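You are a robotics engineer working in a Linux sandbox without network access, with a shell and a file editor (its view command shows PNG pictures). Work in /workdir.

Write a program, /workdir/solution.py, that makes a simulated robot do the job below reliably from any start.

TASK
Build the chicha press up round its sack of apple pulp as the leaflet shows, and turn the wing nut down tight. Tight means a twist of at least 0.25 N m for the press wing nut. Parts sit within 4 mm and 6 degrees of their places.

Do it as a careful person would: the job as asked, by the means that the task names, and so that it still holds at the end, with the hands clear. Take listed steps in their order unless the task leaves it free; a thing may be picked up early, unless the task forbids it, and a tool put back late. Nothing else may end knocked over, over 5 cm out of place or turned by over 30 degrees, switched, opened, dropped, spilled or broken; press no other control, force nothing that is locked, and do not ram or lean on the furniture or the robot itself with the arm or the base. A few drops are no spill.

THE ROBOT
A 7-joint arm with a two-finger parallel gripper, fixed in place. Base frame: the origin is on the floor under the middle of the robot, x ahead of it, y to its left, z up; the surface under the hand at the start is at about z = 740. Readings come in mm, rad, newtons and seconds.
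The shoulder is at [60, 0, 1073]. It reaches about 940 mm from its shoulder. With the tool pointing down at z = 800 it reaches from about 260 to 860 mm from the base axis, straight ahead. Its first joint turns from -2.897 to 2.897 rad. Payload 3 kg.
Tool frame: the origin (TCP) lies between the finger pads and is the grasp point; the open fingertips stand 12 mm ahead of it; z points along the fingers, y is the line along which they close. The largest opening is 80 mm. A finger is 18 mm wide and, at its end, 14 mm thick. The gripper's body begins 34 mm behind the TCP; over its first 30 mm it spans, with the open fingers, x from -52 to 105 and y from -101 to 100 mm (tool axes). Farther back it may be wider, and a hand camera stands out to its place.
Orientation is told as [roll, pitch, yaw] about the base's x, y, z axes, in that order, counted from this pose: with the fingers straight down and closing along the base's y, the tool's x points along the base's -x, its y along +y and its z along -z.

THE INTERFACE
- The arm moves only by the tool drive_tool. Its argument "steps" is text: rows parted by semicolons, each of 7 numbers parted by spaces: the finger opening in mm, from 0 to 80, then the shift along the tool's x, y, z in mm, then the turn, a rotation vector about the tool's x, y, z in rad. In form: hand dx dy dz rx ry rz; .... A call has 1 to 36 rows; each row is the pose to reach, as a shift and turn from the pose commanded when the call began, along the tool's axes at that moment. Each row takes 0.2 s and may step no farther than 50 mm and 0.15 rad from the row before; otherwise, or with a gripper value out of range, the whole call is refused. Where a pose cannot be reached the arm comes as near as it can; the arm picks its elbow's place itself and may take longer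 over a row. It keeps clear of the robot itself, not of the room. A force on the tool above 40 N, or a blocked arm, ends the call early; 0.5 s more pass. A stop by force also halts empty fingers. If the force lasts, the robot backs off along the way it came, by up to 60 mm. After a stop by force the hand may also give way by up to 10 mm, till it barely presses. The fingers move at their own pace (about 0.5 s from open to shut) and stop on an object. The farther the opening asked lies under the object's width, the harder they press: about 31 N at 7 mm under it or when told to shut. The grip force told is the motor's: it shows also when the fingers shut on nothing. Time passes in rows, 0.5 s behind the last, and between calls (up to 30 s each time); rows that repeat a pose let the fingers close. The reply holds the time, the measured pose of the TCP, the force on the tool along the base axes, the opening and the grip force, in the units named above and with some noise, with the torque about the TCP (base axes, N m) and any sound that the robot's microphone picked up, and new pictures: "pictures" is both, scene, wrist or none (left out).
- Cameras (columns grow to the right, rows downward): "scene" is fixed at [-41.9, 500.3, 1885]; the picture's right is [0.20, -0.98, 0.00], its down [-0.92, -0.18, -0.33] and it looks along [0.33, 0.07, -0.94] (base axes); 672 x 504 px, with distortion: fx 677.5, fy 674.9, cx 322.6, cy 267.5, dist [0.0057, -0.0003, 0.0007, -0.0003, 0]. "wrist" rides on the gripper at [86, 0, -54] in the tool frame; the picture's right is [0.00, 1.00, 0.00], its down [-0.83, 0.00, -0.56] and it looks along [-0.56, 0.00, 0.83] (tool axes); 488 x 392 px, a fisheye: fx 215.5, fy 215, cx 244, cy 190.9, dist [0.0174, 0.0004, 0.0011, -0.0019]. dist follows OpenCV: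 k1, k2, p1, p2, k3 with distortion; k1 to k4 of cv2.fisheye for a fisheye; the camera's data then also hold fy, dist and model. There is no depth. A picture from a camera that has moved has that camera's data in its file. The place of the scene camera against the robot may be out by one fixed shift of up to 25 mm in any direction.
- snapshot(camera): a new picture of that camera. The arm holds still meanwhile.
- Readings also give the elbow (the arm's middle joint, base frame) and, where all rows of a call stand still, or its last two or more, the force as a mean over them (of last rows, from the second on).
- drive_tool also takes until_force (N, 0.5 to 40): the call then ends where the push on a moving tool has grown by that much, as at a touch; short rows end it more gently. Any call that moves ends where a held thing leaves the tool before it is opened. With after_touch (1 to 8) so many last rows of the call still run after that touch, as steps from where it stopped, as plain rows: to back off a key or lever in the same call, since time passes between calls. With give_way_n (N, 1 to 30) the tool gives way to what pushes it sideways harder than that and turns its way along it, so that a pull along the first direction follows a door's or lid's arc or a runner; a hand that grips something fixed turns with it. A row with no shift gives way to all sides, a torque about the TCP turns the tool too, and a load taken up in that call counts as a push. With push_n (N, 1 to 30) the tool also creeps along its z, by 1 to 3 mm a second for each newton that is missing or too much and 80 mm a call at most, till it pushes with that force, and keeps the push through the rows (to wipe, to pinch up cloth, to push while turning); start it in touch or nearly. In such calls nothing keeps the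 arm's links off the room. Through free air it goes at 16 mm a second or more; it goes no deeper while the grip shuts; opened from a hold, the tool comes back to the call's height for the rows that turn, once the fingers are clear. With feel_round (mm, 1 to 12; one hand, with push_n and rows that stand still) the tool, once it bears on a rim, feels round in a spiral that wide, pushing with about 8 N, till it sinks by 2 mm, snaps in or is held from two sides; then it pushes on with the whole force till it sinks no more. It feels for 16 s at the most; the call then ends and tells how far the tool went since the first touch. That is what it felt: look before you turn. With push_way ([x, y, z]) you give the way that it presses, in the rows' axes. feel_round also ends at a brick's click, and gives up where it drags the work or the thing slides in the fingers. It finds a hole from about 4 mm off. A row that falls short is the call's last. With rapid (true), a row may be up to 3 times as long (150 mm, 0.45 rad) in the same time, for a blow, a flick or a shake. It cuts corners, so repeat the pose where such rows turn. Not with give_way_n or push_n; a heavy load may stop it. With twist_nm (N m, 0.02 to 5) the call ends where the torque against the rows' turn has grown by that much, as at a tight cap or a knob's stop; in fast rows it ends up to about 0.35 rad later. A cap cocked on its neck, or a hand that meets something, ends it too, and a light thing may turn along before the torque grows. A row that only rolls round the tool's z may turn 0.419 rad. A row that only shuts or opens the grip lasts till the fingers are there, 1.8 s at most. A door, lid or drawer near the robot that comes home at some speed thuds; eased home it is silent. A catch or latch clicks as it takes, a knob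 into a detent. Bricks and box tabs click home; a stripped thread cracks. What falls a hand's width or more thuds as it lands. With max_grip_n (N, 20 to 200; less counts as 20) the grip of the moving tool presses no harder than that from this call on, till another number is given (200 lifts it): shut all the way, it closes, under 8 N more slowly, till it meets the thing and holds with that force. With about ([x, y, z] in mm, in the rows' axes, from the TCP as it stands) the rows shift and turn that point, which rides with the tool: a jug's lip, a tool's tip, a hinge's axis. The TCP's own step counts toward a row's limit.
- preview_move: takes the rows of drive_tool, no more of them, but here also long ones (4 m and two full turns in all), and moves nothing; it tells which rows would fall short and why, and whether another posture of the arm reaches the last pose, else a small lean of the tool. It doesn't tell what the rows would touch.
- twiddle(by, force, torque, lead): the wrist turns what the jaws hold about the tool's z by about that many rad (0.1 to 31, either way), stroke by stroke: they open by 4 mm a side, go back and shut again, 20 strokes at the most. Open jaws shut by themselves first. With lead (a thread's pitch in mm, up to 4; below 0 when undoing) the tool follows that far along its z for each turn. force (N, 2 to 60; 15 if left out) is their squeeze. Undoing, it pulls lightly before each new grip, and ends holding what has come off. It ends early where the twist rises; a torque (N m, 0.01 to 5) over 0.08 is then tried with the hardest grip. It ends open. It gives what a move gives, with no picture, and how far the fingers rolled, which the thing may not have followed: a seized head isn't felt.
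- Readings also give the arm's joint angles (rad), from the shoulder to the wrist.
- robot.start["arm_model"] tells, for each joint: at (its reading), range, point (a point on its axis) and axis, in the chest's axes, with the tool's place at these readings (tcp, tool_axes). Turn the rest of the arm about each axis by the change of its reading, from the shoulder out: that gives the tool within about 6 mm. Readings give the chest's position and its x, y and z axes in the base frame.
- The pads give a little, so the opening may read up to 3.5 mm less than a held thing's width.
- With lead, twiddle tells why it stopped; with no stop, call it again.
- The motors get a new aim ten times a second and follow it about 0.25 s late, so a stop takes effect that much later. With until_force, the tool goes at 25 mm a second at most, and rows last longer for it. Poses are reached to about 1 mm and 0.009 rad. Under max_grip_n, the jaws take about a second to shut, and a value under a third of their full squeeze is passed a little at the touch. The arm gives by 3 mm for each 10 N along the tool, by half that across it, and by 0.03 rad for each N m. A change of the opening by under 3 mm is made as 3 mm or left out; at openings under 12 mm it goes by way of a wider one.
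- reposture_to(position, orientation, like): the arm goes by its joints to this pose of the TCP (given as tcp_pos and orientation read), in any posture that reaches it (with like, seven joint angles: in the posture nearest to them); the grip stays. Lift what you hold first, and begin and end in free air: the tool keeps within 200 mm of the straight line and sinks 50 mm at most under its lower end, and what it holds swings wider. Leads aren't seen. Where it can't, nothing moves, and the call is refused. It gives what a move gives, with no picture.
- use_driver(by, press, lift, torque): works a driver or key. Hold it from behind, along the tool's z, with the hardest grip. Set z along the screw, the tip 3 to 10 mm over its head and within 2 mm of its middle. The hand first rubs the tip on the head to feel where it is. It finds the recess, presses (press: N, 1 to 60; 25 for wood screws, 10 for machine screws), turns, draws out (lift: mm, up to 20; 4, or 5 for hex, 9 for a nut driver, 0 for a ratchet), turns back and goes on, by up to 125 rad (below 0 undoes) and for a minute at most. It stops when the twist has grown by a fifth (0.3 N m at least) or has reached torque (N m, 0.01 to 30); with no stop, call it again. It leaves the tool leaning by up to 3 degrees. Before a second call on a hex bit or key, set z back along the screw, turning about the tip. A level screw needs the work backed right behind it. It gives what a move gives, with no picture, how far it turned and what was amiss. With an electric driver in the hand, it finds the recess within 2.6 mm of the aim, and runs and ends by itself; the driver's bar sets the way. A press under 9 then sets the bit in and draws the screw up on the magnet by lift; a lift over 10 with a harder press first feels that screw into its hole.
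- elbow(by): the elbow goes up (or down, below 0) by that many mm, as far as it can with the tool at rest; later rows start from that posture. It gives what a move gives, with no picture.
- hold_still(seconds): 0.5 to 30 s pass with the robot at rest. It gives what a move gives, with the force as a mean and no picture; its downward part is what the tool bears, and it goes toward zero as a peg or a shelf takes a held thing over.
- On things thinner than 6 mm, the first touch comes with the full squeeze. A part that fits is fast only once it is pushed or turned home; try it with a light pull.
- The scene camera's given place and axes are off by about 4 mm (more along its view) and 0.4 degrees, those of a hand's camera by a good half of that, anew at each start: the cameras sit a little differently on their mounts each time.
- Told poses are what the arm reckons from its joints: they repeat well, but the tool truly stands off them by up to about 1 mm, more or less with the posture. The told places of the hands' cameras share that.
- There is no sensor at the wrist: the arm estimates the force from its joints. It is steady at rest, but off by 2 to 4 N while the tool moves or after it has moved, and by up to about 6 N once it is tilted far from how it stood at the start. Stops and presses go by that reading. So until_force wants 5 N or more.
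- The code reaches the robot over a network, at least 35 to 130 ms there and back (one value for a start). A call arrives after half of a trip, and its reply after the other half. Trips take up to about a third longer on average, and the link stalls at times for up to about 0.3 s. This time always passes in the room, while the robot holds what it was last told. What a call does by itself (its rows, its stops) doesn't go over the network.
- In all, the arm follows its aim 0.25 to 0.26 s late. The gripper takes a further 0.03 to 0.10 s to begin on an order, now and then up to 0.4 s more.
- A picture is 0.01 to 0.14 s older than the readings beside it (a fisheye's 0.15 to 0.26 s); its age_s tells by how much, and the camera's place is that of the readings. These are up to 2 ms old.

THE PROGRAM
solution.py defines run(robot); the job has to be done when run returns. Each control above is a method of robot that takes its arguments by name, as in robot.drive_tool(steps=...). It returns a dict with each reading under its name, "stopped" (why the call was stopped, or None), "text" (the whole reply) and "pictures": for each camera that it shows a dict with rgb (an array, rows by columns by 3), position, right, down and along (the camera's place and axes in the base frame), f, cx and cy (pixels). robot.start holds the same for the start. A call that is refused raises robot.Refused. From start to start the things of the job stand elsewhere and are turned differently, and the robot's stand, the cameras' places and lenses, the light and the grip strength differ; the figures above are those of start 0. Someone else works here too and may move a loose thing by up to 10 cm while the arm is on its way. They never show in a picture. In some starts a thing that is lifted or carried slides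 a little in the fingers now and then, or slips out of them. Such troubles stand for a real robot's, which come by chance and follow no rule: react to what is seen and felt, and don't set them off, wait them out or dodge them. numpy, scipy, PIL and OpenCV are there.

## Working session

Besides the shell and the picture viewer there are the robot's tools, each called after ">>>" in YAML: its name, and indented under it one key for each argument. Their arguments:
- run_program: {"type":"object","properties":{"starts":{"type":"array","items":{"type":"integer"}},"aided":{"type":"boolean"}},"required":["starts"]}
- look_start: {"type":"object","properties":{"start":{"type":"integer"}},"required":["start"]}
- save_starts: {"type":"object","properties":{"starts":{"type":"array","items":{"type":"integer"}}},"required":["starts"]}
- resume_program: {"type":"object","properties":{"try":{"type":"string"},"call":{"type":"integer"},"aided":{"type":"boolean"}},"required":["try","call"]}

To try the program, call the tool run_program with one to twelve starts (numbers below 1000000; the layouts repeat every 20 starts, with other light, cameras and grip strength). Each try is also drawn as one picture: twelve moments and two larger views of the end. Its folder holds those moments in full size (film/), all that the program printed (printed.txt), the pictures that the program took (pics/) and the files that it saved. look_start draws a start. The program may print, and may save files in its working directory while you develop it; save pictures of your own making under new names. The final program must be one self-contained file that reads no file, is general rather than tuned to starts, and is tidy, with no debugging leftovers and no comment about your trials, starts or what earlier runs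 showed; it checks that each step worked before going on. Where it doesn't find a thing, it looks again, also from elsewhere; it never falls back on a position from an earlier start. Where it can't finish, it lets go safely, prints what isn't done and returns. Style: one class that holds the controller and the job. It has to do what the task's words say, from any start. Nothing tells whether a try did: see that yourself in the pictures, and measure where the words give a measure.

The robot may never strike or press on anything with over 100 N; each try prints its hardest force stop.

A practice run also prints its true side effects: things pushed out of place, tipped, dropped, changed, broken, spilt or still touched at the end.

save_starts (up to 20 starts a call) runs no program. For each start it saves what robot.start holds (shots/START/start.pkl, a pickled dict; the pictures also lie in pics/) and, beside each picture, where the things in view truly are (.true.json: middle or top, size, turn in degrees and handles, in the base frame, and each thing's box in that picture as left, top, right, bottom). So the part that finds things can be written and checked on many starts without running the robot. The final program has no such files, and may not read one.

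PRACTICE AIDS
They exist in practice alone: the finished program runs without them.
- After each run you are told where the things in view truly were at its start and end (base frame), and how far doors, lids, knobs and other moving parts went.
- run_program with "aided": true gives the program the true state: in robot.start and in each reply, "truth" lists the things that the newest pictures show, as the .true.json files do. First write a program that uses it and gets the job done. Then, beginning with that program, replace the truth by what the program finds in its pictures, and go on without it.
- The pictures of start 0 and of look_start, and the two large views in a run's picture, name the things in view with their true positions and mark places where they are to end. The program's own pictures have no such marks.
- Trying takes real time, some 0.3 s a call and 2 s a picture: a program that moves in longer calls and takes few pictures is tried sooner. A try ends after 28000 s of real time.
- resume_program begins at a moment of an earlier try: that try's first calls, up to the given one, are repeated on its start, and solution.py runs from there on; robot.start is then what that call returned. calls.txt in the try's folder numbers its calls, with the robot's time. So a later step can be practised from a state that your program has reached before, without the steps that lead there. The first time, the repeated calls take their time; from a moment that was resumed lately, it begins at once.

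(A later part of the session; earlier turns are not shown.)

```bash
cd /workdir && cat build.sh && wc -l src/*.py && cat src/00_head.py
```

```text
cat src/*.py > ${1:-solution.py}
  273 src/00_head.py
  184 src/10_arm.py
  256 src/20_vision.py
  183 src/30_search.py
  109 src/40_plan.py
 1005 total
"""Builds the chicha press: staves, hoop, half plates, blocks, washer and wing nut.

Parts are found by fitting their shapes to the edges in the hand camera's pictures.
Every grasp and path is checked against those shapes before the arm takes it.
Units are mm, rad and N; a pose is a pair (rotation matrix, position).
"""
import contextlib
import functools
import itertools
from types import SimpleNamespace as Record

import cv2
import numpy as np
from scipy.spatial import cKDTree
from scipy.spatial.transform import Rotation

X, Y, Z = np.eye(3)
DOWN = np.diag([-1.0, 1.0, -1.0])       # the tool's axes at orientation zero
TABLE = 740.0
TIP = 12.3                              # fingertips ahead of the TCP
UPPER_ARM, FOREARM, WRIST_OFFSET, HAND_LENGTH = 326.6, 392.8, 88.0, 207.0
UPPER_ARM_KINK, FOREARM_KINK = 0.255, 0.212
NEUTRAL, WOOD, BROWN, RED = range(4)    # colour classes

# The press, from the table up; its x axis points along the spout.
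POCKET_RADIUS, POCKET_FLOOR, POCKET_MOUTH = 63.5, 50.0, 71.0
SACK_TOP, SPINDLE_TOP = 126.0, 230.0
STAVE_LENGTH = 115.0
HOOP_SEAT, NOTCH_FLOOR = 152.0, SACK_TOP + 23

STOCK = dict(leaflet=1, rack=2, stave=10, block=2, plate=2, nut=1, hoop=1, washer=1)
FAR = 5000
SURE = 0.4                              # the rating from which a thing counts as seen
# How far a pose may be off: shifts along x, y, z, then turns about them.
FLAT = np.array([10, 10, 0, 0, 0, 0.2])
FREE = np.array([4, 4, 4, 0.08, 0.08, 0.08])
IN_HAND = np.array([1.5, 0.25, 2, 0.004, 0.03, 0.004])


class Trouble(Exception):
    """A step did not go as it should."""


def turn(vector):
    return Rotation.from_rotvec(vector).as_matrix()


def turn_vector(matrix):
    return Rotation.from_matrix(matrix).as_rotvec()


def unit(v):
    return v / (np.linalg.norm(v, axis=-1, keepdims=True) + 1e-9)


def heading(v):
    return np.arctan2(v[1], v[0])


def wrap(angle, low=-np.pi):
    return (angle - low) % (2 * np.pi) + low


def compose(a, b):
    return a[0] @ b[0], a[0] @ b[1] + a[1]


def inverse(a):
    return a[0].T, -a[0].T @ a[1]


def shifted(pose, by):
    return pose[0], pose[1] + by


def camera_pose(picture):
    left, _, right = np.linalg.svd(np.array([picture['right'], picture['down'], picture['along']], float).T)
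    return left @ right, np.array(picture['position'], float)


def solid(low, high, radius=np.inf, bore=0.0, axes=np.eye(3), at=(0, 0, 0)):
    """A box, cut down to a cylinder or tube about its own z axis where radii are given."""
    return Record(low=np.array(low, float), high=np.array(high, float), radius=radius, bore=bore,
                  axes=axes, at=np.array(at, float))


def tube(radius, bottom, top, bore=0.0, **placing):
    return solid((-radius - 1, -radius - 1, bottom), (radius + 1, radius + 1, top), radius, bore, **placing)


def gap_to(s, points):
    """Distance of points from a solid, negative inside it."""
    p = (points - s.at) @ s.axes
    d = np.maximum(s.low - p, p - s.high)
    if np.isfinite(s.radius):
        r = np.hypot(p[..., 0], p[..., 1])
        ring = np.maximum(r - s.radius, s.bore - r if s.bore else -np.inf)
        d = np.stack([np.maximum(ring, d[..., :2].max(-1)), d[..., 2]], -1)
    return np.linalg.norm(np.maximum(d, 0), axis=-1) + np.minimum(d.max(-1), 0)


def ray_to(s, origin, rays):
    """How far rays go till they meet a solid; infinite where they miss it."""
    o, d = (origin - s.at) @ s.axes, rays @ s.axes + 1e-9
    a, b = (s.low - o) / d, (s.high - o) / d
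    enter, leave = np.minimum(a, b).max(-1), np.maximum(a, b).min(-1)
    if np.isfinite(s.radius):
        flat = (d[..., :2] ** 2).sum(-1)
        nearest = -(d[..., :2] @ o[:2]) / flat
        miss = o[:2] @ o[:2] - nearest ** 2 * flat
        half = np.sqrt(np.maximum(s.radius ** 2 - miss, 0) / flat)
        enter, leave = np.maximum(enter, nearest - half), np.minimum(leave, nearest + half)
        half = np.sqrt(np.maximum(s.bore ** 2 - miss, 0) / flat)
        enter = np.where(abs(enter - nearest) < half, nearest + half, enter)
    return np.where((enter < leave) & (enter > 0), enter, np.inf)


def between(a, b, step):
    """The middles of equal pieces of a line, each about a step long."""
    a, b = np.asarray(a, float), np.asarray(b, float)
    n = max(1, int(round(np.linalg.norm(b - a) / step)))
    return a + np.multiply.outer((np.arange(n) + 0.5) / n, b - a)


def line(a, b, face, other, step, smooth=0.0):
    """Edge samples, each as point, tangent, the normals of both faces, and a flag for rounds."""
    tangent = unit(np.subtract(b, a, dtype=float))
    return [np.r_[p, tangent, face, other, smooth] for p in between(a, b, step)]


def turned_rows(rows, axes):
    """Samples whose leading columns are vectors, with those vectors turned."""
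    width = rows.shape[1] // 3 * 3
    return np.hstack([(rows[:, :width].reshape(-1, 3) @ axes.T).reshape(-1, width), rows[:, width:]])


def outline(s, step):
    """Edge samples and surface samples (point, normal) of one solid, in its part's frame."""
    edges, skin, ends = [], [], ((s.low, -1), (s.high, 1))
    for i, j, k in ((0, 1, 2), (1, 2, 0), (2, 0, 1)):
        u, v, w = np.eye(3)[[i, j, k]]
        for (first, a), (second, b) in itertools.product(ends, ends):
            corner = first[j] * v + second[k] * w
            edges += line(corner + s.low[i] * u, corner + s.high[i] * u, a * v, b * w, step)
        for (end, a), p, q in itertools.product(ends, between(s.low[j] * v, s.high[j] * v, 7),
                                                between(s.low[k] * w, s.high[k] * w, 7)):
            skin.append(np.r_[end[i] * u + p + q, a * u])
    for radius, side in ((s.radius, 1), (s.bore, -1)):
        if not 0 < radius < np.inf:
            continue
        count = max(12, int(2 * np.pi * radius / step))
        left, right = turn(np.pi / count * Z), turn(-np.pi / count * Z)
        for out in turn(np.outer(np.arange(count) * 2 * np.pi / count, Z)) @ X:
            for end, a in ends:
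                edges.append(np.r_[radius * out + end[2] * Z, np.cross(Z, out), side * out, a * Z, 0])
            foot, top = radius * out + s.low[2] * Z, radius * out + s.high[2] * Z
            skin += [np.r_[p, side * out] for p in between(foot, top, 7)]
            if side > 0 and s.high[2] - s.low[2] > radius:
                edges += line(foot, top, left @ out, right @ out, step, 1.0)
    edges, skin = turned_rows(np.array(edges), s.axes), turned_rows(np.array(skin), s.axes)
    edges[:, :3] += s.at
    skin[:, :3] += s.at
    return edges[abs(gap_to(s, edges[:, :3])) < 0.05], skin[abs(gap_to(s, skin[:, :3])) < 0.05]


def shape(solids, colour, step, period=np.pi, rests=(np.eye(3),), lines=(), unseen=()):
    """A kind of thing: its solids, its visible edges and surface, and the ways it lies on a table."""
    def outside(points):
        return np.min([gap_to(s, points) for s in solids], 0) > 0.1
    edges, skin = (np.vstack(rows) for rows in zip(*(outline(s, step) for s in solids)))
    points, tangents = edges[:, :3], edges[:, 3:6]
    first, second = edges[:, 6:9], edges[:, 9:12]
    edges = edges[outside(points + 0.5 * first - 0.2 * second) & outside(points + 0.5 * second - 0.2 * first)
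                  | (edges[:, 12] > 0) & outside(points + 0.3 * (first + second))]
    skin = skin[outside(skin[:, :3] + 0.5 * skin[:, 3:])]
    cloud = np.vstack([edges[edges[:, 12] == 0, :3], skin[:, :3]] + [outline(s, 8)[1][:, :3] for s in unseen])
    edges = np.vstack([edges, *lines])
    shuffle = np.random.default_rng(0).permutation
    return Record(solids=list(solids), bulk=[*solids, *unseen], edges=shuffle(edges), skin=shuffle(skin), cloud=cloud,
                  middle=(cloud.min(0) + cloud.max(0)) / 2, span=np.ptp(cloud, axis=0).max() / 2, long_axis=np.ptp(cloud, axis=0).argmax(),
                  colour=colour, period=period or 1e-3, rests=rests, size=np.linalg.norm(cloud, axis=1).max())


def press_shape():
    rim = POCKET_MOUTH
    pocket = (line((76.4, -22, rim), (76.4, 22, rim), X, Z, 9) + line((71.2, -16, rim), (71.2, 16, rim), -X, Z, 8)
              + line((76.4, -22, POCKET_FLOOR), (76.4, 22, POCKET_FLOOR), X, X, 11)
              + line((60, 17.8, rim), (70, 17.8, rim), -Y, Z, 5) + line((60, -17.8, rim), (70, -17.8, rim), Y, Z, 5))
    lines = [turned_rows(np.array(pocket), turn(k * np.pi / 5 * Z)) for k in range(10)]
    feet = [solid((90, -15, 0), (124, 15, 6), axes=turn(a * Z)) for a in np.radians([60, 180, 300])]
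    solids = [tube(105.5, 44.5, 66, bore=101.4), tube(101.5, 44.5, POCKET_FLOOR), tube(51.2, 70, SACK_TOP + 0.7),
              tube(7.6, SACK_TOP, SPINDLE_TOP), solid((104, -12, 44), (135, 12, 52)), *feet]
    unseen = [tube(54.5, 70, SACK_TOP - 6), tube(78, POCKET_FLOOR, rim - 1, bore=73), tube(98, 0, 44)]
    return shape(solids, RED, 9, 2 * np.pi, lines=lines, unseen=unseen)


def shapes():
    """All kinds of things. Origins lie in the middle of a part's foot, or in a box's middle."""
    along_x, on_x, on_y = turn(np.pi / 2 * Y), turn(np.pi / 2 * X), turn(np.pi / 2 * Y)
    wings = dict(axes=along_x, at=(0, 0, 17))
    plate = [solid((-56, 0.5, 0), (-8.8, 56, 12), 55.5), solid((8.8, 0.5, 0), (56, 56, 12), 55.5),
             solid((-8.8, 9, 0), (8.8, 56, 12), 55.5), solid((-40, 21, 12), (40, 35, 23)),
             solid((-9, 21, 23), (9, 35, 31)), solid((-40, 21, 23), (-33, 35, 31)), solid((33, 21, 23), (40, 35, 31))]
    rack = [solid((-130, -29, 0), (130, 29, 8))] + [
        solid((max(x - 20.5, -130), -29, 8), (min(x + 20.5, 130), 29, 24)) for x in range(-135, 136, 54)]
    return dict(
        press=press_shape(),
        leaflet=shape([solid((-1, -210, 0), (0, 210, 297), axes=turn(-np.pi / 6 * Y), at=(0, 0, 6))], None, 14, 2 * np.pi,
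                      unseen=[solid((-150, -210, 0), (-5, 210, 4))]),
        rack=shape(rack, WOOD, 14),
        stave=shape([solid((-16, -5.5, -57.5), (16, 5.5, 57.5))], WOOD, 6, rests=(np.eye(3), on_x, on_y)),
        block=shape([solid((-11, -42, -22.5), (11, 42, 22.5))], BROWN, 6, rests=(np.eye(3), on_y, on_x)),
        plate=shape(plate, WOOD, 5, 2 * np.pi),
        hoop=shape([tube(77.5, 0, 19, bore=59.5)], NEUTRAL, 7, None),
        washer=shape([tube(28, 0, 12, bore=9.5)], NEUTRAL, 4, None),
        nut=shape([tube(18, 0, 28, bore=8.3), tube(6.5, -48, -17, **wings), tube(6.5, 17, 48, **wings),
                   tube(8.5, -61, -48, **wings), tube(8.5, 48, 61, **wings)], RED, 4))


def pinches(centre, closing, up, width, half, leans, anchors, backs, flips=(1,)):
    """Grasps across two parallel faces, as tool poses in the part's frame, with the cost of a small hold."""
    across, found = np.cross(closing, up), []
    pad = np.array(list(itertools.product(np.linspace(-8, 8, 17), (0,), np.linspace(-5, 11, 17))))
    for lean, (sideways, high), back, flip in itertools.product(np.radians(leans), anchors, backs, flips):
        along = -np.cos(lean) * up - np.sin(lean) * across
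        axes = np.array([np.cross(flip * closing, along), flip * closing, along]).T
        point = sideways * across + high * up - back * along
        touched = pad @ axes.T + point
        area = ((abs(touched @ across) <= half[0]) & (abs(touched @ up) <= half[1])).sum()
        if area >= 55:
            found.append(Record(pose=(axes, point + centre), width=width, cost=max(0, (150 - area) / 45) ** 2))
    return found


def both_ways(*degrees):
    return (0, *degrees, *(-d for d in degrees))


def grasps():
    """For each kind of part, its grasps and the turns that leave it looking the same."""
    box = np.array([np.eye(3), *turn(np.pi * np.eye(3))])
    round_ = turn(np.outer(np.arange(24) * np.pi / 12, Z))
    wide, slight = both_ways(15, 30, 45, 60, 75, 90), both_ways(10, 20, 30, 45)
    along_stave = [(0, 51.5), (0, 38), (0, 20)]
    stave = (pinches(0, X, Z, 32, (5.5, 57.5), both_ways(8, 15, 22, 30, 45, 60, 75, 90), along_stave, (0, 6, 9, 12, 14.5))
             + pinches(0, Y, Z, 11, (16, 57.5), wide, along_stave, (0, 8, 16)))
    block = (pinches(0, X, Z, 22, (42, 22.5), wide, [(y, 14) for y in both_ways(15, 30, 36)], (0, 5, 11))
             + pinches(0, Z, X, 45, (42, 11), wide, [(y, 0) for y in both_ways(20, 34)], (5, 12)))
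    plate = (pinches(28 * Y + 27 * Z, X, Z, 18, (7, 4), both_ways(4, 8, 12, 20, 30), [(0, 0)], (9.2, 10.2, 11.2, 12.2), (1, -1))
             + pinches(28 * Y + 18 * Z, Y, Z, 14, (40, 5), slight, [(x, 0) for x in both_ways(25)], (8, 11), (1, -1)))
    hoop = pinches(68.5 * X + 9.5 * Z, X, Z, 18, (9, 9.5), both_ways(15, 30, 40, 45, 50, 55), [(0, 0)], (4, 6, 8, 10), (1, -1))
    washer = pinches(6 * Z, X, Z, 56, (9, 6), slight, [(0, 0)], (7.5, 10, 12))
    nut = pinches(14 * Z, Y, Z, 36, (9, 14), slight, [(0, 0)], (4, 10, 15))
    return dict(stave=(stave, box), block=(block, box), plate=(plate, box[:1]), hoop=(hoop, round_),
                washer=(washer, round_), nut=(nut, box[::3]))


@functools.lru_cache
def hand_solids(opening):
    """The gripper with its camera and flange, in the tool's frame; the fingers come first."""
    solids = []
    for top, end, width, thickness in ((-4, TIP, 9, 14.5), (-18, -4, 10, 21), (-34, -18, 10.5, 27)):
        solids += [solid((-width, opening / 2, top), (width, opening / 2 + thickness, end)),
                   solid((-width, -opening / 2 - thickness, top), (width, -opening / 2, end))]
    return solids + [solid((-18, -101, -72), (18, 101, -34)), solid((-24, -104, -105), (24, 104, -72)),
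                     solid((-52, -16, -100), (-18, 16, -45)), solid((18, -5, -125), (45, 5, -85)),
                     solid((45, -5, -110), (70, 5, -72)), solid((68, -12, -92), (112, 12, -49)),
                     tube(47, -265, -100), solid((0, -90, -160), (60, 0, -103))]


class PressBuilder:
    """The arm's controller, its eyes, and the job."""
```

```bash
cd /workdir && cat src/10_arm.py
```

```text
    def __init__(self, robot):
        self.robot = robot
        self.shapes, self.grasps = shapes(), grasps()
        self.things, self.views, self.held = [], [], None
        self.mount, self.white = np.zeros(6), np.zeros(2)
        self.random = np.random.default_rng(0)
        self.note(robot.start)
        self.asked = min(self.opening, 80.0)
        self.lens = compose(inverse(self.tool), camera_pose(robot.start['pictures']['wrist']))
        self.shoulder = np.add(robot.start['chest position'], robot.start['arm_model']['point'][0])
        self.roll_range = robot.start['arm_model']['range'][6]

    # ------------------------------------------------------------------ moving

    def note(self, reply):
        """Takes in a reply's readings and tells whether the call was stopped."""
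        self.set_tool((Rotation.from_euler('xyz', reply['orientation']).as_matrix() @ DOWN, np.array(reply['tcp_pos'], float)))
        self.opening, self.joints, self.reply = reply['grip_width'], np.array(reply['joint angles']), reply
        return bool(reply['stopped'])

    def set_tool(self, pose):
        self.tool = pose
        if self.held:
            self.held.part.pose = compose(pose, self.held.pose)

    def send(self, rows, **limits):
        steps = ';'.join(' '.join(f'{v:.4f}' for v in (self.asked, *row)) for row in rows)
        return self.note(self.robot.drive_tool(steps=steps, **limits))

    def drive(self, poses, pace=45.0, **limits):
        """Takes the tool through poses at a pace in mm per row; tells whether it was stopped."""
        path, last = [], self.tool
        for pose in poses:
            shift, spin = pose[1] - last[1], turn_vector(pose[0] @ last[0].T)
            count = max(1, int(np.ceil(max(np.linalg.norm(shift) / pace, np.linalg.norm(spin) / 0.125))))
            path += [(turn(spin * k / count) @ last[0], last[1] + shift * k / count) for k in range(1, count + 1)]
            last = pose
        while path:
            local = [compose(inverse(self.tool), pose) for pose in path[:36]]
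            rows = list(itertools.takewhile(lambda row: np.linalg.norm(row[3:]) < 1.8,
                                            (np.r_[shift, turn_vector(axes)] for axes, shift in local)))
            if np.linalg.norm(rows[0][:3]) > 50 or np.linalg.norm(rows[0][3:]) > 0.15:
                raise Trouble('the arm does not follow its path')
            if self.send(rows, **limits):
                return True
            path = path[len(rows):]
        return False

    def settle(self, pose, tolerance=0.5):
        """Corrects the tool's pose till the held part, or the TCP, is where it should be."""
        point = self.held.pose[1] if self.held else np.zeros(3)
        for _ in range(3):
            if np.linalg.norm((self.tool[0] - pose[0]) @ point + self.tool[1] - pose[1]) < tolerance:
                break
            self.drive([pose, pose], 10)

    def set_opening(self, width):
        self.asked = float(np.clip(width, 0, 80))
        self.send([np.zeros(6)] * 2)

    def look(self):
        """A new view from the hand camera."""
        picture = self.robot.snapshot(camera='wrist')['pictures']['wrist']
        self.set_tool(compose(camera_pose(picture), inverse(self.lens)))
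        return self.make_view(picture, self.tool)

    def posture(self, axes, points):
        """How the arm stands, elbow up, for one tool pose or many, and how much that strains it."""
        along = axes[..., 2]
        foot = points - HAND_LENGTH * along - self.shoulder
        fore = unit(foot * [1, 1, 0])
        for _ in range(6):
            link = unit(fore - (fore * along).sum(-1, keepdims=True) * along)
            wrist = foot - WRIST_OFFSET * link
            reach, out = np.linalg.norm(wrist, axis=-1), unit(wrist * [1, 1, 0])
            pitch = np.arcsin(wrist[..., 2] / reach) - FOREARM_KINK - np.arccos(
                np.clip((reach ** 2 + FOREARM ** 2 - UPPER_ARM ** 2) / (2 * reach * FOREARM), -1, 1))
            fore = np.cos(pitch)[..., None] * out + np.sin(pitch)[..., None] * Z
        side = np.cross(link, along)
        bend = np.arccos(np.clip((fore * along).sum(-1), -1, 1))
        level = np.cross(Z, out)
        twist = np.arctan2((np.cross(level, side) * fore).sum(-1), (level * side).sum(-1))
        middle = np.mean(self.roll_range)
        roll = wrap(np.arctan2((axes[..., 0] * side).sum(-1), -(axes[..., 0] * link).sum(-1)), middle - np.pi)
        excess = np.maximum([(reach - 685) / 10, (260 - reach) / 20, (0.45 - bend) / 0.15, (abs(twist) - 1.0) / 0.3,
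                             (abs(roll - middle) - np.ptp(self.roll_range) / 2 + 0.3) / 0.25], 0)
        strain = np.where(excess[:4].max(0) > 2.2, np.inf, (excess ** 2).sum(0))
        elbow = wrist - FOREARM * (np.cos(pitch + FOREARM_KINK)[..., None] * out + np.sin(pitch + FOREARM_KINK)[..., None] * Z)
        lift = np.arctan2((elbow * out).sum(-1), elbow[..., 2]) - UPPER_ARM_KINK
        joints = np.stack([np.arctan2(out[..., 1], out[..., 0]), lift, 0 * lift, np.pi / 2 - lift - pitch, twist, bend, roll], -1)
        wrist = wrist + self.shoulder
        balls = np.stack([wrist, wrist + 75 * side, wrist + 65 * side - 90 * fore, wrist - 130 * fore, wrist - 230 * fore], -2)
        return Record(strain=strain, reach=reach, joints=joints, balls=balls)

    def to_polar(self, pose, roll=None):
        """A tool pose as azimuth, radius and height round the shoulder, lean (two numbers) and spin."""
        offset = pose[1] - self.shoulder
        axes = turn(-heading(offset) * Z) @ pose[0]
        lean = unit(np.cross(-Z, axes[:, 2])) * np.arccos(np.clip(-axes[2, 2], -1, 1))
        roll = self.posture(*pose).joints[6] if roll is None else roll
        spin = wrap(heading(-turn(-lean) @ axes[:, 0]), -roll - np.pi)
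        return np.array([heading(offset), np.hypot(*offset[:2]), pose[1][2], lean[0], lean[1], spin])

    def from_polar(self, polar):
        azimuth, radius, height, forward, sideways, spin = polar
        facing = turn(azimuth * Z)
        return (facing @ turn([forward, sideways, 0]) @ turn(spin * Z) @ DOWN,
                self.shoulder * [1, 1, 0] + facing @ (radius, 0, height))

    def cloud(self, without=()):
        """Points on all the things that stand about."""
        skipped = [*without, self.held and self.held.part]
        return np.vstack([np.full((1, 3), 1e4)] + [t.shape.cloud @ t.pose[0].T + t.pose[1] for t in self.things
                                                   if not any(t is other for other in skipped)])

    def room(self, pose, opening, cloud):
        """The gaps that the fingers, and the rest of the hand and arm, keep from a cloud and from the table."""
        local = (cloud - pose[1]) @ pose[0]
        balls = self.posture(*pose).balls
        tall = cloud[cloud[:, 2] > balls[:, 2].min() - 90]
        arm = np.linalg.norm(tall[:, None] - balls, axis=2).min(initial=balls[:, 2].min() - TABLE) - 68
        solids, gaps = hand_solids(round(opening)), []
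        for group in (solids[:6], solids[6:]):
            low, high = np.min([s.low for s in group], 0), np.max([s.high for s in group], 0)
            near = local[((local > low - 25) & (local < high + 25)).all(1)]
            lowest = min(np.minimum(pose[0][2] * s.low, pose[0][2] * s.high).sum() for s in group)
            gaps.append(min([gap_to(s, near).min(initial=25) for s in group] + [pose[1][2] + lowest - TABLE + 2.5]))
        return gaps[0], min(gaps[1], arm)

    def free_gap(self, pose, cloud):
        """The gap that the hand and what it holds keep from everything else."""
        gap = min(self.room(pose, self.opening, cloud))
        if self.held:
            axes, origin = compose(pose, self.held.pose)
            kind = self.held.part.shape
            near = (cloud[np.linalg.norm(cloud - origin, axis=1) < kind.size + 25] - origin) @ axes
            gap = min([gap, (kind.cloud @ axes[2]).min() + origin[2] - TABLE] + [gap_to(s, near).min(initial=25) for s in kind.bulk])
        return gap

    def sweep(self, first, last):
        """Poses between two polar ones, drawn in where they would be out of reach."""
        change = last - first
        length = np.linalg.norm(change[:3] * [max(first[1], last[1]), 1, 1])
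        count = int(np.ceil(max(length / 40, (abs(change[0] + change[5]) + np.linalg.norm(change[3:5])) / 0.115, 1)))
        poses = []
        for k in range(1, count + 1):
            polar = first + change * k / count
            for _ in range(3):
                reach = self.posture(*self.from_polar(polar)).reach
                polar[1] += np.clip(reach, 215, 708) - reach
            poses.append(self.from_polar(polar))
        return poses

    def route(self, goal):
        """The lowest path to a pose that goes up, across and down with room to spare."""
        first, last = self.to_polar(self.tool, self.joints[6]), self.to_polar(goal)
        cloud = self.cloud()
        margin = min(20, self.free_gap(self.tool, cloud) - 1, self.free_gap(goal, cloud) - 1)
        for height in np.arange(max(first[2], last[2]), max(first[2], last[2], TABLE + 450) + 1, 25):
            up, down = first.copy(), last.copy()
            up[2] = down[2] = height
            across = self.sweep(up, down)
            spare = margin if len(across) < 3 else 20
            if all(self.free_gap(pose, cloud) > spare for pose in across[1:-1]):
                break
        return (self.sweep(first, up) + across + across[-1:] + self.sweep(down, last))[:-1] + [goal, goal]

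    def travel(self, goal, opening=None):
        """Goes through free air to a pose."""
        self.asked = self.asked if opening is None else opening
        stopped = self.drive(self.route(goal))
        if stopped or np.linalg.norm(self.tool[1] - goal[1]) > 8:
            raise Trouble(f'the arm did not get to its goal ({self.reply["stopped"]})')

    def raise_elbow(self):
        """Brings the elbow back up where it has drifted aside; the hand has to be in free air."""
        joints = self.posture(*self.tool).joints
        aside = (self.reply['elbow'] - self.shoulder) @ turn(joints[0] * Z) @ Y
        if abs(aside) > 50 and self.roll_range[0] + 0.1 < joints[6] < self.roll_range[1] - 0.1:
            with contextlib.suppress(self.robot.Refused):
                self.note(self.robot.reposture_to(position=self.reply['tcp_pos'], orientation=self.reply['orientation'],
                                                  like=joints.tolist()))
```

```bash
cd /workdir && cat src/20_vision.py
```

```text
    # ------------------------------------------------------------------ pictures

    def make_view(self, picture, tool=None):
        """A picture made ready for fitting: colour classes and the directions of its edges."""
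        rgb = np.asarray(picture['rgb'], np.uint8)
        view = Record(told=camera_pose(picture), rgb=rgb, tool=tool,
                      focal=np.array([picture['f'], picture.get('fy', picture['f'])]), opening=self.opening,
                      centre=np.array([picture['cx'], picture['cy']]), dist=np.array(picture.get('dist', [0] * 5)),
                      fisheye=picture.get('model') == 'fisheye')
        soft = np.log(cv2.GaussianBlur(rgb.astype(np.float32), (0, 0), 0.7) + 12)
        dx, dy = (cv2.Sobel(soft, cv2.CV_32F, *d, scale=0.125) for d in ((1, 0), (0, 1)))
        tensor = cv2.GaussianBlur(np.dstack([(dx * dx - dy * dy).sum(2), 2 * (dx * dy).sum(2),
                                             (dx * dx + dy * dy).sum(2)]), (0, 0), 0.8)
        view.depth = np.broadcast_to(np.uint16(FAR), rgb.shape[:2])
        view.flow = (127 * tensor[..., :2] / (tensor[..., 2:] + 0.035 ** 2)).astype(np.int8)
        self.update_view(view)
        return view

    def update_view(self, view):
        """Applies the camera's calibration and white balance, and masks the hand."""
        view.axes, view.position = view.told[0].T, view.told[1]
        if view.tool is not None:
            view.position = view.position + self.mount[:3] @ view.axes
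            view.axes = turn(self.mount[3:]).T @ view.axes
        tint = self.tints(view) - self.white
        chroma = tint.sum(2)
        hue = tint[..., 1] / np.maximum(chroma, 1e-3)
        view.colours = (np.select([hue > 0.5, hue > 0.2], [WOOD, BROWN], RED) * (chroma > 0.27)).astype(np.uint8)
        view.blind = np.zeros(chroma.shape, np.uint8)
        if view.tool is not None:
            rows, columns = np.indices(chroma.shape)
            view.blind[np.hypot(columns - view.centre[0], rows - view.centre[1]) > 236] = 1
            for s in hand_solids(view.opening)[:6]:
                corners = np.array(list(itertools.product(*zip(s.low - 0.5, s.high + 0.5))))
                pixels = self.project(view, corners @ view.tool[0].T + view.tool[1])
                cv2.fillConvexPoly(view.blind, cv2.convexHull(np.rint(pixels).astype(np.int32)), 1)
            body = np.c_[np.full(15, 19.0), np.linspace(-101, 101, 15), np.full(15, -32.0)]
            rim = np.vstack([self.project(view, body @ view.tool[0].T + view.tool[1]), [[600, 500], [-100, 500]]])
            cv2.fillPoly(view.blind, [np.rint(rim).astype(np.int32)], 1)
        view.blind[:2] = view.blind[-2:] = view.blind[:, :2] = view.blind[:, -2:] = 1

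    @staticmethod
    def tints(view):
        """Log ratios of red to green and of green to blue."""
        return -np.diff(np.log(cv2.GaussianBlur(view.rgb.astype(np.float32), (0, 0), 0.8) + 4), axis=2)

    @staticmethod
    def project(view, points):
        q = (points - view.position) @ view.axes.T
        k = view.dist
        if view.fisheye:
            r = np.hypot(q[..., 0], q[..., 1]) + 1e-9
            angle = np.arctan2(r, q[..., 2])
            square = np.minimum(angle * angle, 2.5)
            scale = angle * (1 + square * (k[0] + square * (k[1] + square * (k[2] + square * k[3])))) / r
        else:
            scale = 1 / np.maximum(q[..., 2], 1.0)
            scale = scale * (1 + k[0] * (q[..., 0] ** 2 + q[..., 1] ** 2) * scale ** 2)
        return q[..., :2] * scale[..., None] * view.focal + view.centre

    @staticmethod
    def pixel_index(view, pixels):
        height, width = view.blind.shape
        return (np.clip(pixels[..., 1] + 0.5, 0, height - 1).astype(int),
                np.clip(pixels[..., 0] + 0.5, 0, width - 1).astype(int))

    @staticmethod
    def depths(view, rays, things):
        """How far rays from the camera go till they meet one of these things."""
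        depths = np.full(rays.shape[:-1], np.inf)
        for thing in things:
            axes, origin = thing.pose
            offset = origin - view.position
            near = offset @ offset - (rays @ offset) ** 2 < thing.shape.size ** 2
            if near.any():
                local = rays[near] @ axes
                depths[near] = np.min([depths[near]] + [ray_to(s, -offset @ axes, local) for s in thing.shape.bulk], 0)
        return depths

    def hidden(self, view, points, things):
        rays = points - view.position
        return self.depths(view, unit(rays), things) < np.linalg.norm(rays, axis=-1) - 1.5

    def shade(self, views):
        """Gives each view a depth picture of the things that are known."""
        for view in views:
            height, width = view.blind.shape
            flat = (np.dstack(np.meshgrid(np.arange(0.5, width, 2), np.arange(0.5, height, 2))) - view.centre) / view.focal
            angle = np.linalg.norm(flat, axis=2, keepdims=True)
            angle = angle / (1 + view.dist[0] * angle ** 2)
            rays = np.dstack([unit(flat) * np.sin(angle), np.cos(angle)]) @ view.axes
            depth = cv2.erode(np.minimum(self.depths(view, rays, self.things), FAR).astype(np.uint16), np.ones((2, 2)))
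            view.depth = cv2.resize(depth, (width, height), interpolation=cv2.INTER_NEAREST)

    def nearest_views(self, views, point, count):
        """The views that show a point best."""
        shown = [v for v in views if not v.blind[self.pixel_index(v, self.project(v, point))]]
        return sorted(shown, key=lambda v: np.linalg.norm(v.position - point))[:count]

    def colour_share(self, views, points, colour, fresh=False):
        """For each point, the share of the views in which it has this colour; fresh leaves known things out."""
        votes, weights = np.zeros(points.shape[:-1]), np.zeros(points.shape[:-1])
        for view in views:
            index = self.pixel_index(view, self.project(view, points))
            distance, depth = np.linalg.norm(points - view.position, axis=-1), view.depth[index]
            right = view.colours[index] == colour
            weight = (view.blind[index] == 0) * (distance < depth + 4) * np.clip(2.5 - distance / 260, 0.02, 1)
            if fresh:
                weight *= np.where(right & (depth < FAR), 0.1, 1)
            votes += weight * right
            weights += weight
        return votes / np.maximum(weights, 0.7 if len(views) > 1 else 0.01)

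    # ------------------------------------------------------------------ fitting shapes

    def edge_samples(self, view, edges, axes, origins):
        """Where edges show for one pose or many: points, pixels, unit normals and weights."""
        eye = np.einsum('...ij,...i->...j', axes, view.position - origins)
        first, second = (eye @ n.T > (n * edges[:, :3]).sum(1) for n in (edges[:, 6:9], edges[:, 9:12]))
        weights = np.where(first ^ second, 1.0, 0.5 * (first & (edges[:, 12] == 0)))
        back = np.swapaxes(axes, -1, -2)
        points = edges[:, :3] @ back + origins[..., None, :]
        pixels = self.project(view, points)
        along = self.project(view, points + edges[:, 3:6] @ back) - pixels
        length = np.hypot(along[..., 0], along[..., 1]) + 1e-9
        scale = view.focal[0] / np.linalg.norm(origins - view.position, axis=-1)[..., None]
        weights = weights * np.minimum(length / scale, 1) * (view.blind[self.pixel_index(view, pixels)] == 0)
        return points, pixels, along[..., ::-1] * [-1, 1] / length[..., None], weights

    def edge_match(self, view, pixels, normals):
        """1 where the picture has an edge across the normal, -1 where it has one along it."""
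        flow = view.flow[self.pixel_index(view, pixels)]
        u, v = normals[..., 0], normals[..., 1]
        return (flow[..., 0] * (u * u - v * v) + flow[..., 1] * (2 * u * v)) / 127

    def rate_poses(self, kind, axes, origins, views, samples):
        """How well each of many poses matches the edges in the views."""
        edges = self.shapes[kind].edges
        edges = edges[edges[:, 12] == 0][:samples].astype(np.float32)
        reach = 480 + self.shapes[kind].size
        totals, weights = np.zeros(len(origins)), np.full(len(origins), 0.4 * len(edges))
        for view in views:
            nearness = np.clip((reach - np.linalg.norm(origins - view.position, axis=1)) / 120, 0, 1)
            near = np.flatnonzero(nearness * (view.blind[self.pixel_index(view, self.project(view, origins))] == 0))
            for batch in np.array_split(near, 1 + len(near) * len(edges) // 30000):
                points, pixels, normals, shown = self.edge_samples(view, edges, axes[batch], origins[batch])
                shown *= np.linalg.norm(points - view.position, axis=-1) < view.depth[self.pixel_index(view, pixels)] + 8
                totals[batch] += nearness[batch] * (shown * self.edge_match(view, pixels, normals)).sum(1)
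                weights[batch] += nearness[batch] * shown.sum(1)
        return totals / weights

    def visible_edges(self, view, thing):
        points, pixels, normals, weights = self.edge_samples(view, thing.shape.edges, *thing.pose)
        seen = weights > 0.15
        seen[seen] = ~self.hidden(view, points[seen], [thing] + [t for t in self.things if t is not thing])
        return points[seen], pixels[seen], normals[seen], weights[seen]

    def match(self, thing, views):
        """How well a thing's edges and colour show where it is thought to be, and how much of it is in view."""
        total = weight = coloured = faces = 0.0
        skin = thing.shape.skin[:150]
        points, outward = skin[:, :3] @ thing.pose[0].T + thing.pose[1], skin[:, 3:] @ thing.pose[0].T
        for view in views:
            _, pixels, normals, weights = self.visible_edges(view, thing)
            total += weights @ self.edge_match(view, pixels, normals)
            weight += weights.sum()
            index = self.pixel_index(view, self.project(view, points))
            facing = np.maximum((unit(view.position - points) * outward).sum(1), 0) * (view.blind[index] == 0)
            facing *= ~self.hidden(view, points, [thing] + [t for t in self.things if t is not thing])
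            coloured += facing @ (view.colours[index] == thing.shape.colour)
            faces += facing.sum()
        return Record(edges=total / (weight + 2), colour=coloured / (faces + 1e-6), amount=weight)

    @staticmethod
    def find_edges(view, pixels, normals, reach):
        """The offset, in pixels along each normal, of the likeliest edge, and that edge's strength."""
        steps = np.arange(-reach - 1.5, reach + 1.6, 0.5)
        spots = pixels[:, None] + steps[:, None] * normals[:, None]
        image, side = view.rgb.astype(np.float32), (normals[:, ::-1] * [-1, 1])[:, None]
        profile = sum(cv2.remap(image, (spots + k * side).astype(np.float32), None, cv2.INTER_CUBIC,
                                borderMode=cv2.BORDER_REPLICATE) for k in (-1.2, 0, 1.2)) / 3
        slope = np.linalg.norm(profile[:, 2:] - profile[:, :-2], axis=2)
        before, here, after = slope[:, :-2], slope[:, 1:-1], slope[:, 2:]
        contrast = here / (profile[:, 2:-2].mean(2) + 25) * (here >= before) * (here > after)
        merit = np.sqrt(np.minimum(contrast, 0.5)) * np.exp(-(steps[2:-2] / reach) ** 2)
        best = np.arange(len(pixels)), merit.argmax(1)
        fine = 0.25 * (before - after)[best] / np.minimum((before - 2 * here + after)[best], -1e-6)
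        return steps[2:-2][best[1]] + np.clip(fine, -0.3, 0.3), contrast[best]

    def edge_equations(self, view, thing, reach, pivot):
        """Linear equations for a thing's shift and turn, and for those of the camera on its mount."""
        points, pixels, normals, weights = self.visible_edges(view, thing)
        if not len(points):
            return np.zeros((0, 12)), np.zeros(0), np.zeros(0)
        offsets, contrast = self.find_edges(view, pixels, normals, reach)
        slope = np.stack([((self.project(view, points + 0.1 * e) - pixels) * normals).sum(1) for e in (X, Y, Z)], 1) * 10
        rows = np.hstack([slope, np.cross(points - pivot, slope),
                          -slope @ view.axes.T, -np.cross(points - view.position, slope) @ view.axes.T])
        return rows, offsets, weights * np.clip(contrast / 0.08 - 0.4, 0, 1)

    def fit(self, thing, views, slack=FLAT, reaches=(4, 3, 2, 1.5, 1.5), frame=None):
        """Moves a thing onto its edges in the views; slack is how far it may be off, along and about a frame."""
        axes, pivot = frame or (np.eye(3), self.middle(thing))
        basis, moved = np.kron(np.eye(2), axes) * slack, np.zeros(6)
        for reach in reaches:
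            rows, offsets, weights = map(np.concatenate, zip(*(self.edge_equations(v, thing, reach, pivot) for v in views)))
            rows, step = rows[:, :6] @ basis, np.zeros(6)
            for _ in range(4):
                weighted = rows.T * (weights / (1 + ((offsets - rows @ step) * 3 / reach) ** 2))
                step = np.linalg.solve(weighted @ rows + 0.5 * np.eye(6), weighted @ offsets - 0.5 * moved)
            moved += step
            shift, spin = np.split(basis @ step, 2)
            thing.pose = turn(spin) @ thing.pose[0], turn(spin) @ (thing.pose[1] - pivot) + pivot + shift

    def calibrate(self, things, views, reaches):
        """Fits the hand camera's place on its mount, together with things that stand on the table."""
        size = 6 + 3 * len(things)
        prior = np.r_[(0.5 / np.array([2, 2, 4, 0.004, 0.004, 0.004])) ** 2, np.tile([0.01, 0.01, 10], len(things))]
        for reach in reaches:
            equations = []
            for (k, thing), view in itertools.product(enumerate(things), views):
                if np.linalg.norm(view.position - thing.pose[1]) < 450:
                    rows, offsets, weights = self.edge_equations(view, thing, reach, thing.pose[1])
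                    wide = np.zeros((len(rows), size))
                    wide[:, :6], wide[:, 6 + 3 * k:9 + 3 * k] = rows[:, 6:], rows[:, FLAT > 0]
                    equations.append((wide, offsets, weights))
            rows, offsets, weights = map(np.concatenate, zip(*equations))
            step, pull = np.zeros(size), prior * np.r_[self.mount, np.zeros(size - 6)]
            for _ in range(5):
                weighted = rows.T * (weights / (1 + ((offsets - rows @ step) * 3 / reach) ** 2))
                step = np.linalg.solve(weighted @ rows + np.diag(prior), weighted @ offsets - pull)
            self.mount = self.mount + step[:6]
            for thing, (dx, dy, spin) in zip(things, step[6:].reshape(-1, 3)):
                thing.pose = turn(spin * Z) @ thing.pose[0], thing.pose[1] + (dx, dy, 0)
            for view in views:
                self.update_view(view)

    def thing(self, kind, pose):
        return Record(kind=kind, shape=self.shapes[kind], pose=pose, placed=False)

    def balance_white(self, views, centre):
        """Takes the table's colour as neutral."""
        points = self.grid(centre, 250, 10) + TABLE * Z
        tints = np.vstack([self.tints(v)[self.pixel_index(v, self.project(v, points))][
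            v.blind[self.pixel_index(v, self.project(v, points))] == 0] for v in views])
        self.white = np.median(tints[tints.sum(1) < np.percentile(tints.sum(1), 20) + 0.12], 0)
        for view in views:
            self.update_view(view)

    @staticmethod
    def grid(centre, radius, step):
        """Points at height zero that cover a disc."""
        ticks = np.arange(-(radius // step), radius // step + 1) * step
        offsets = np.array([(x, y, 0.0) for x in ticks for y in ticks if x * x + y * y <= radius * radius])
        return offsets + np.array([centre[0], centre[1], 0.0])
```

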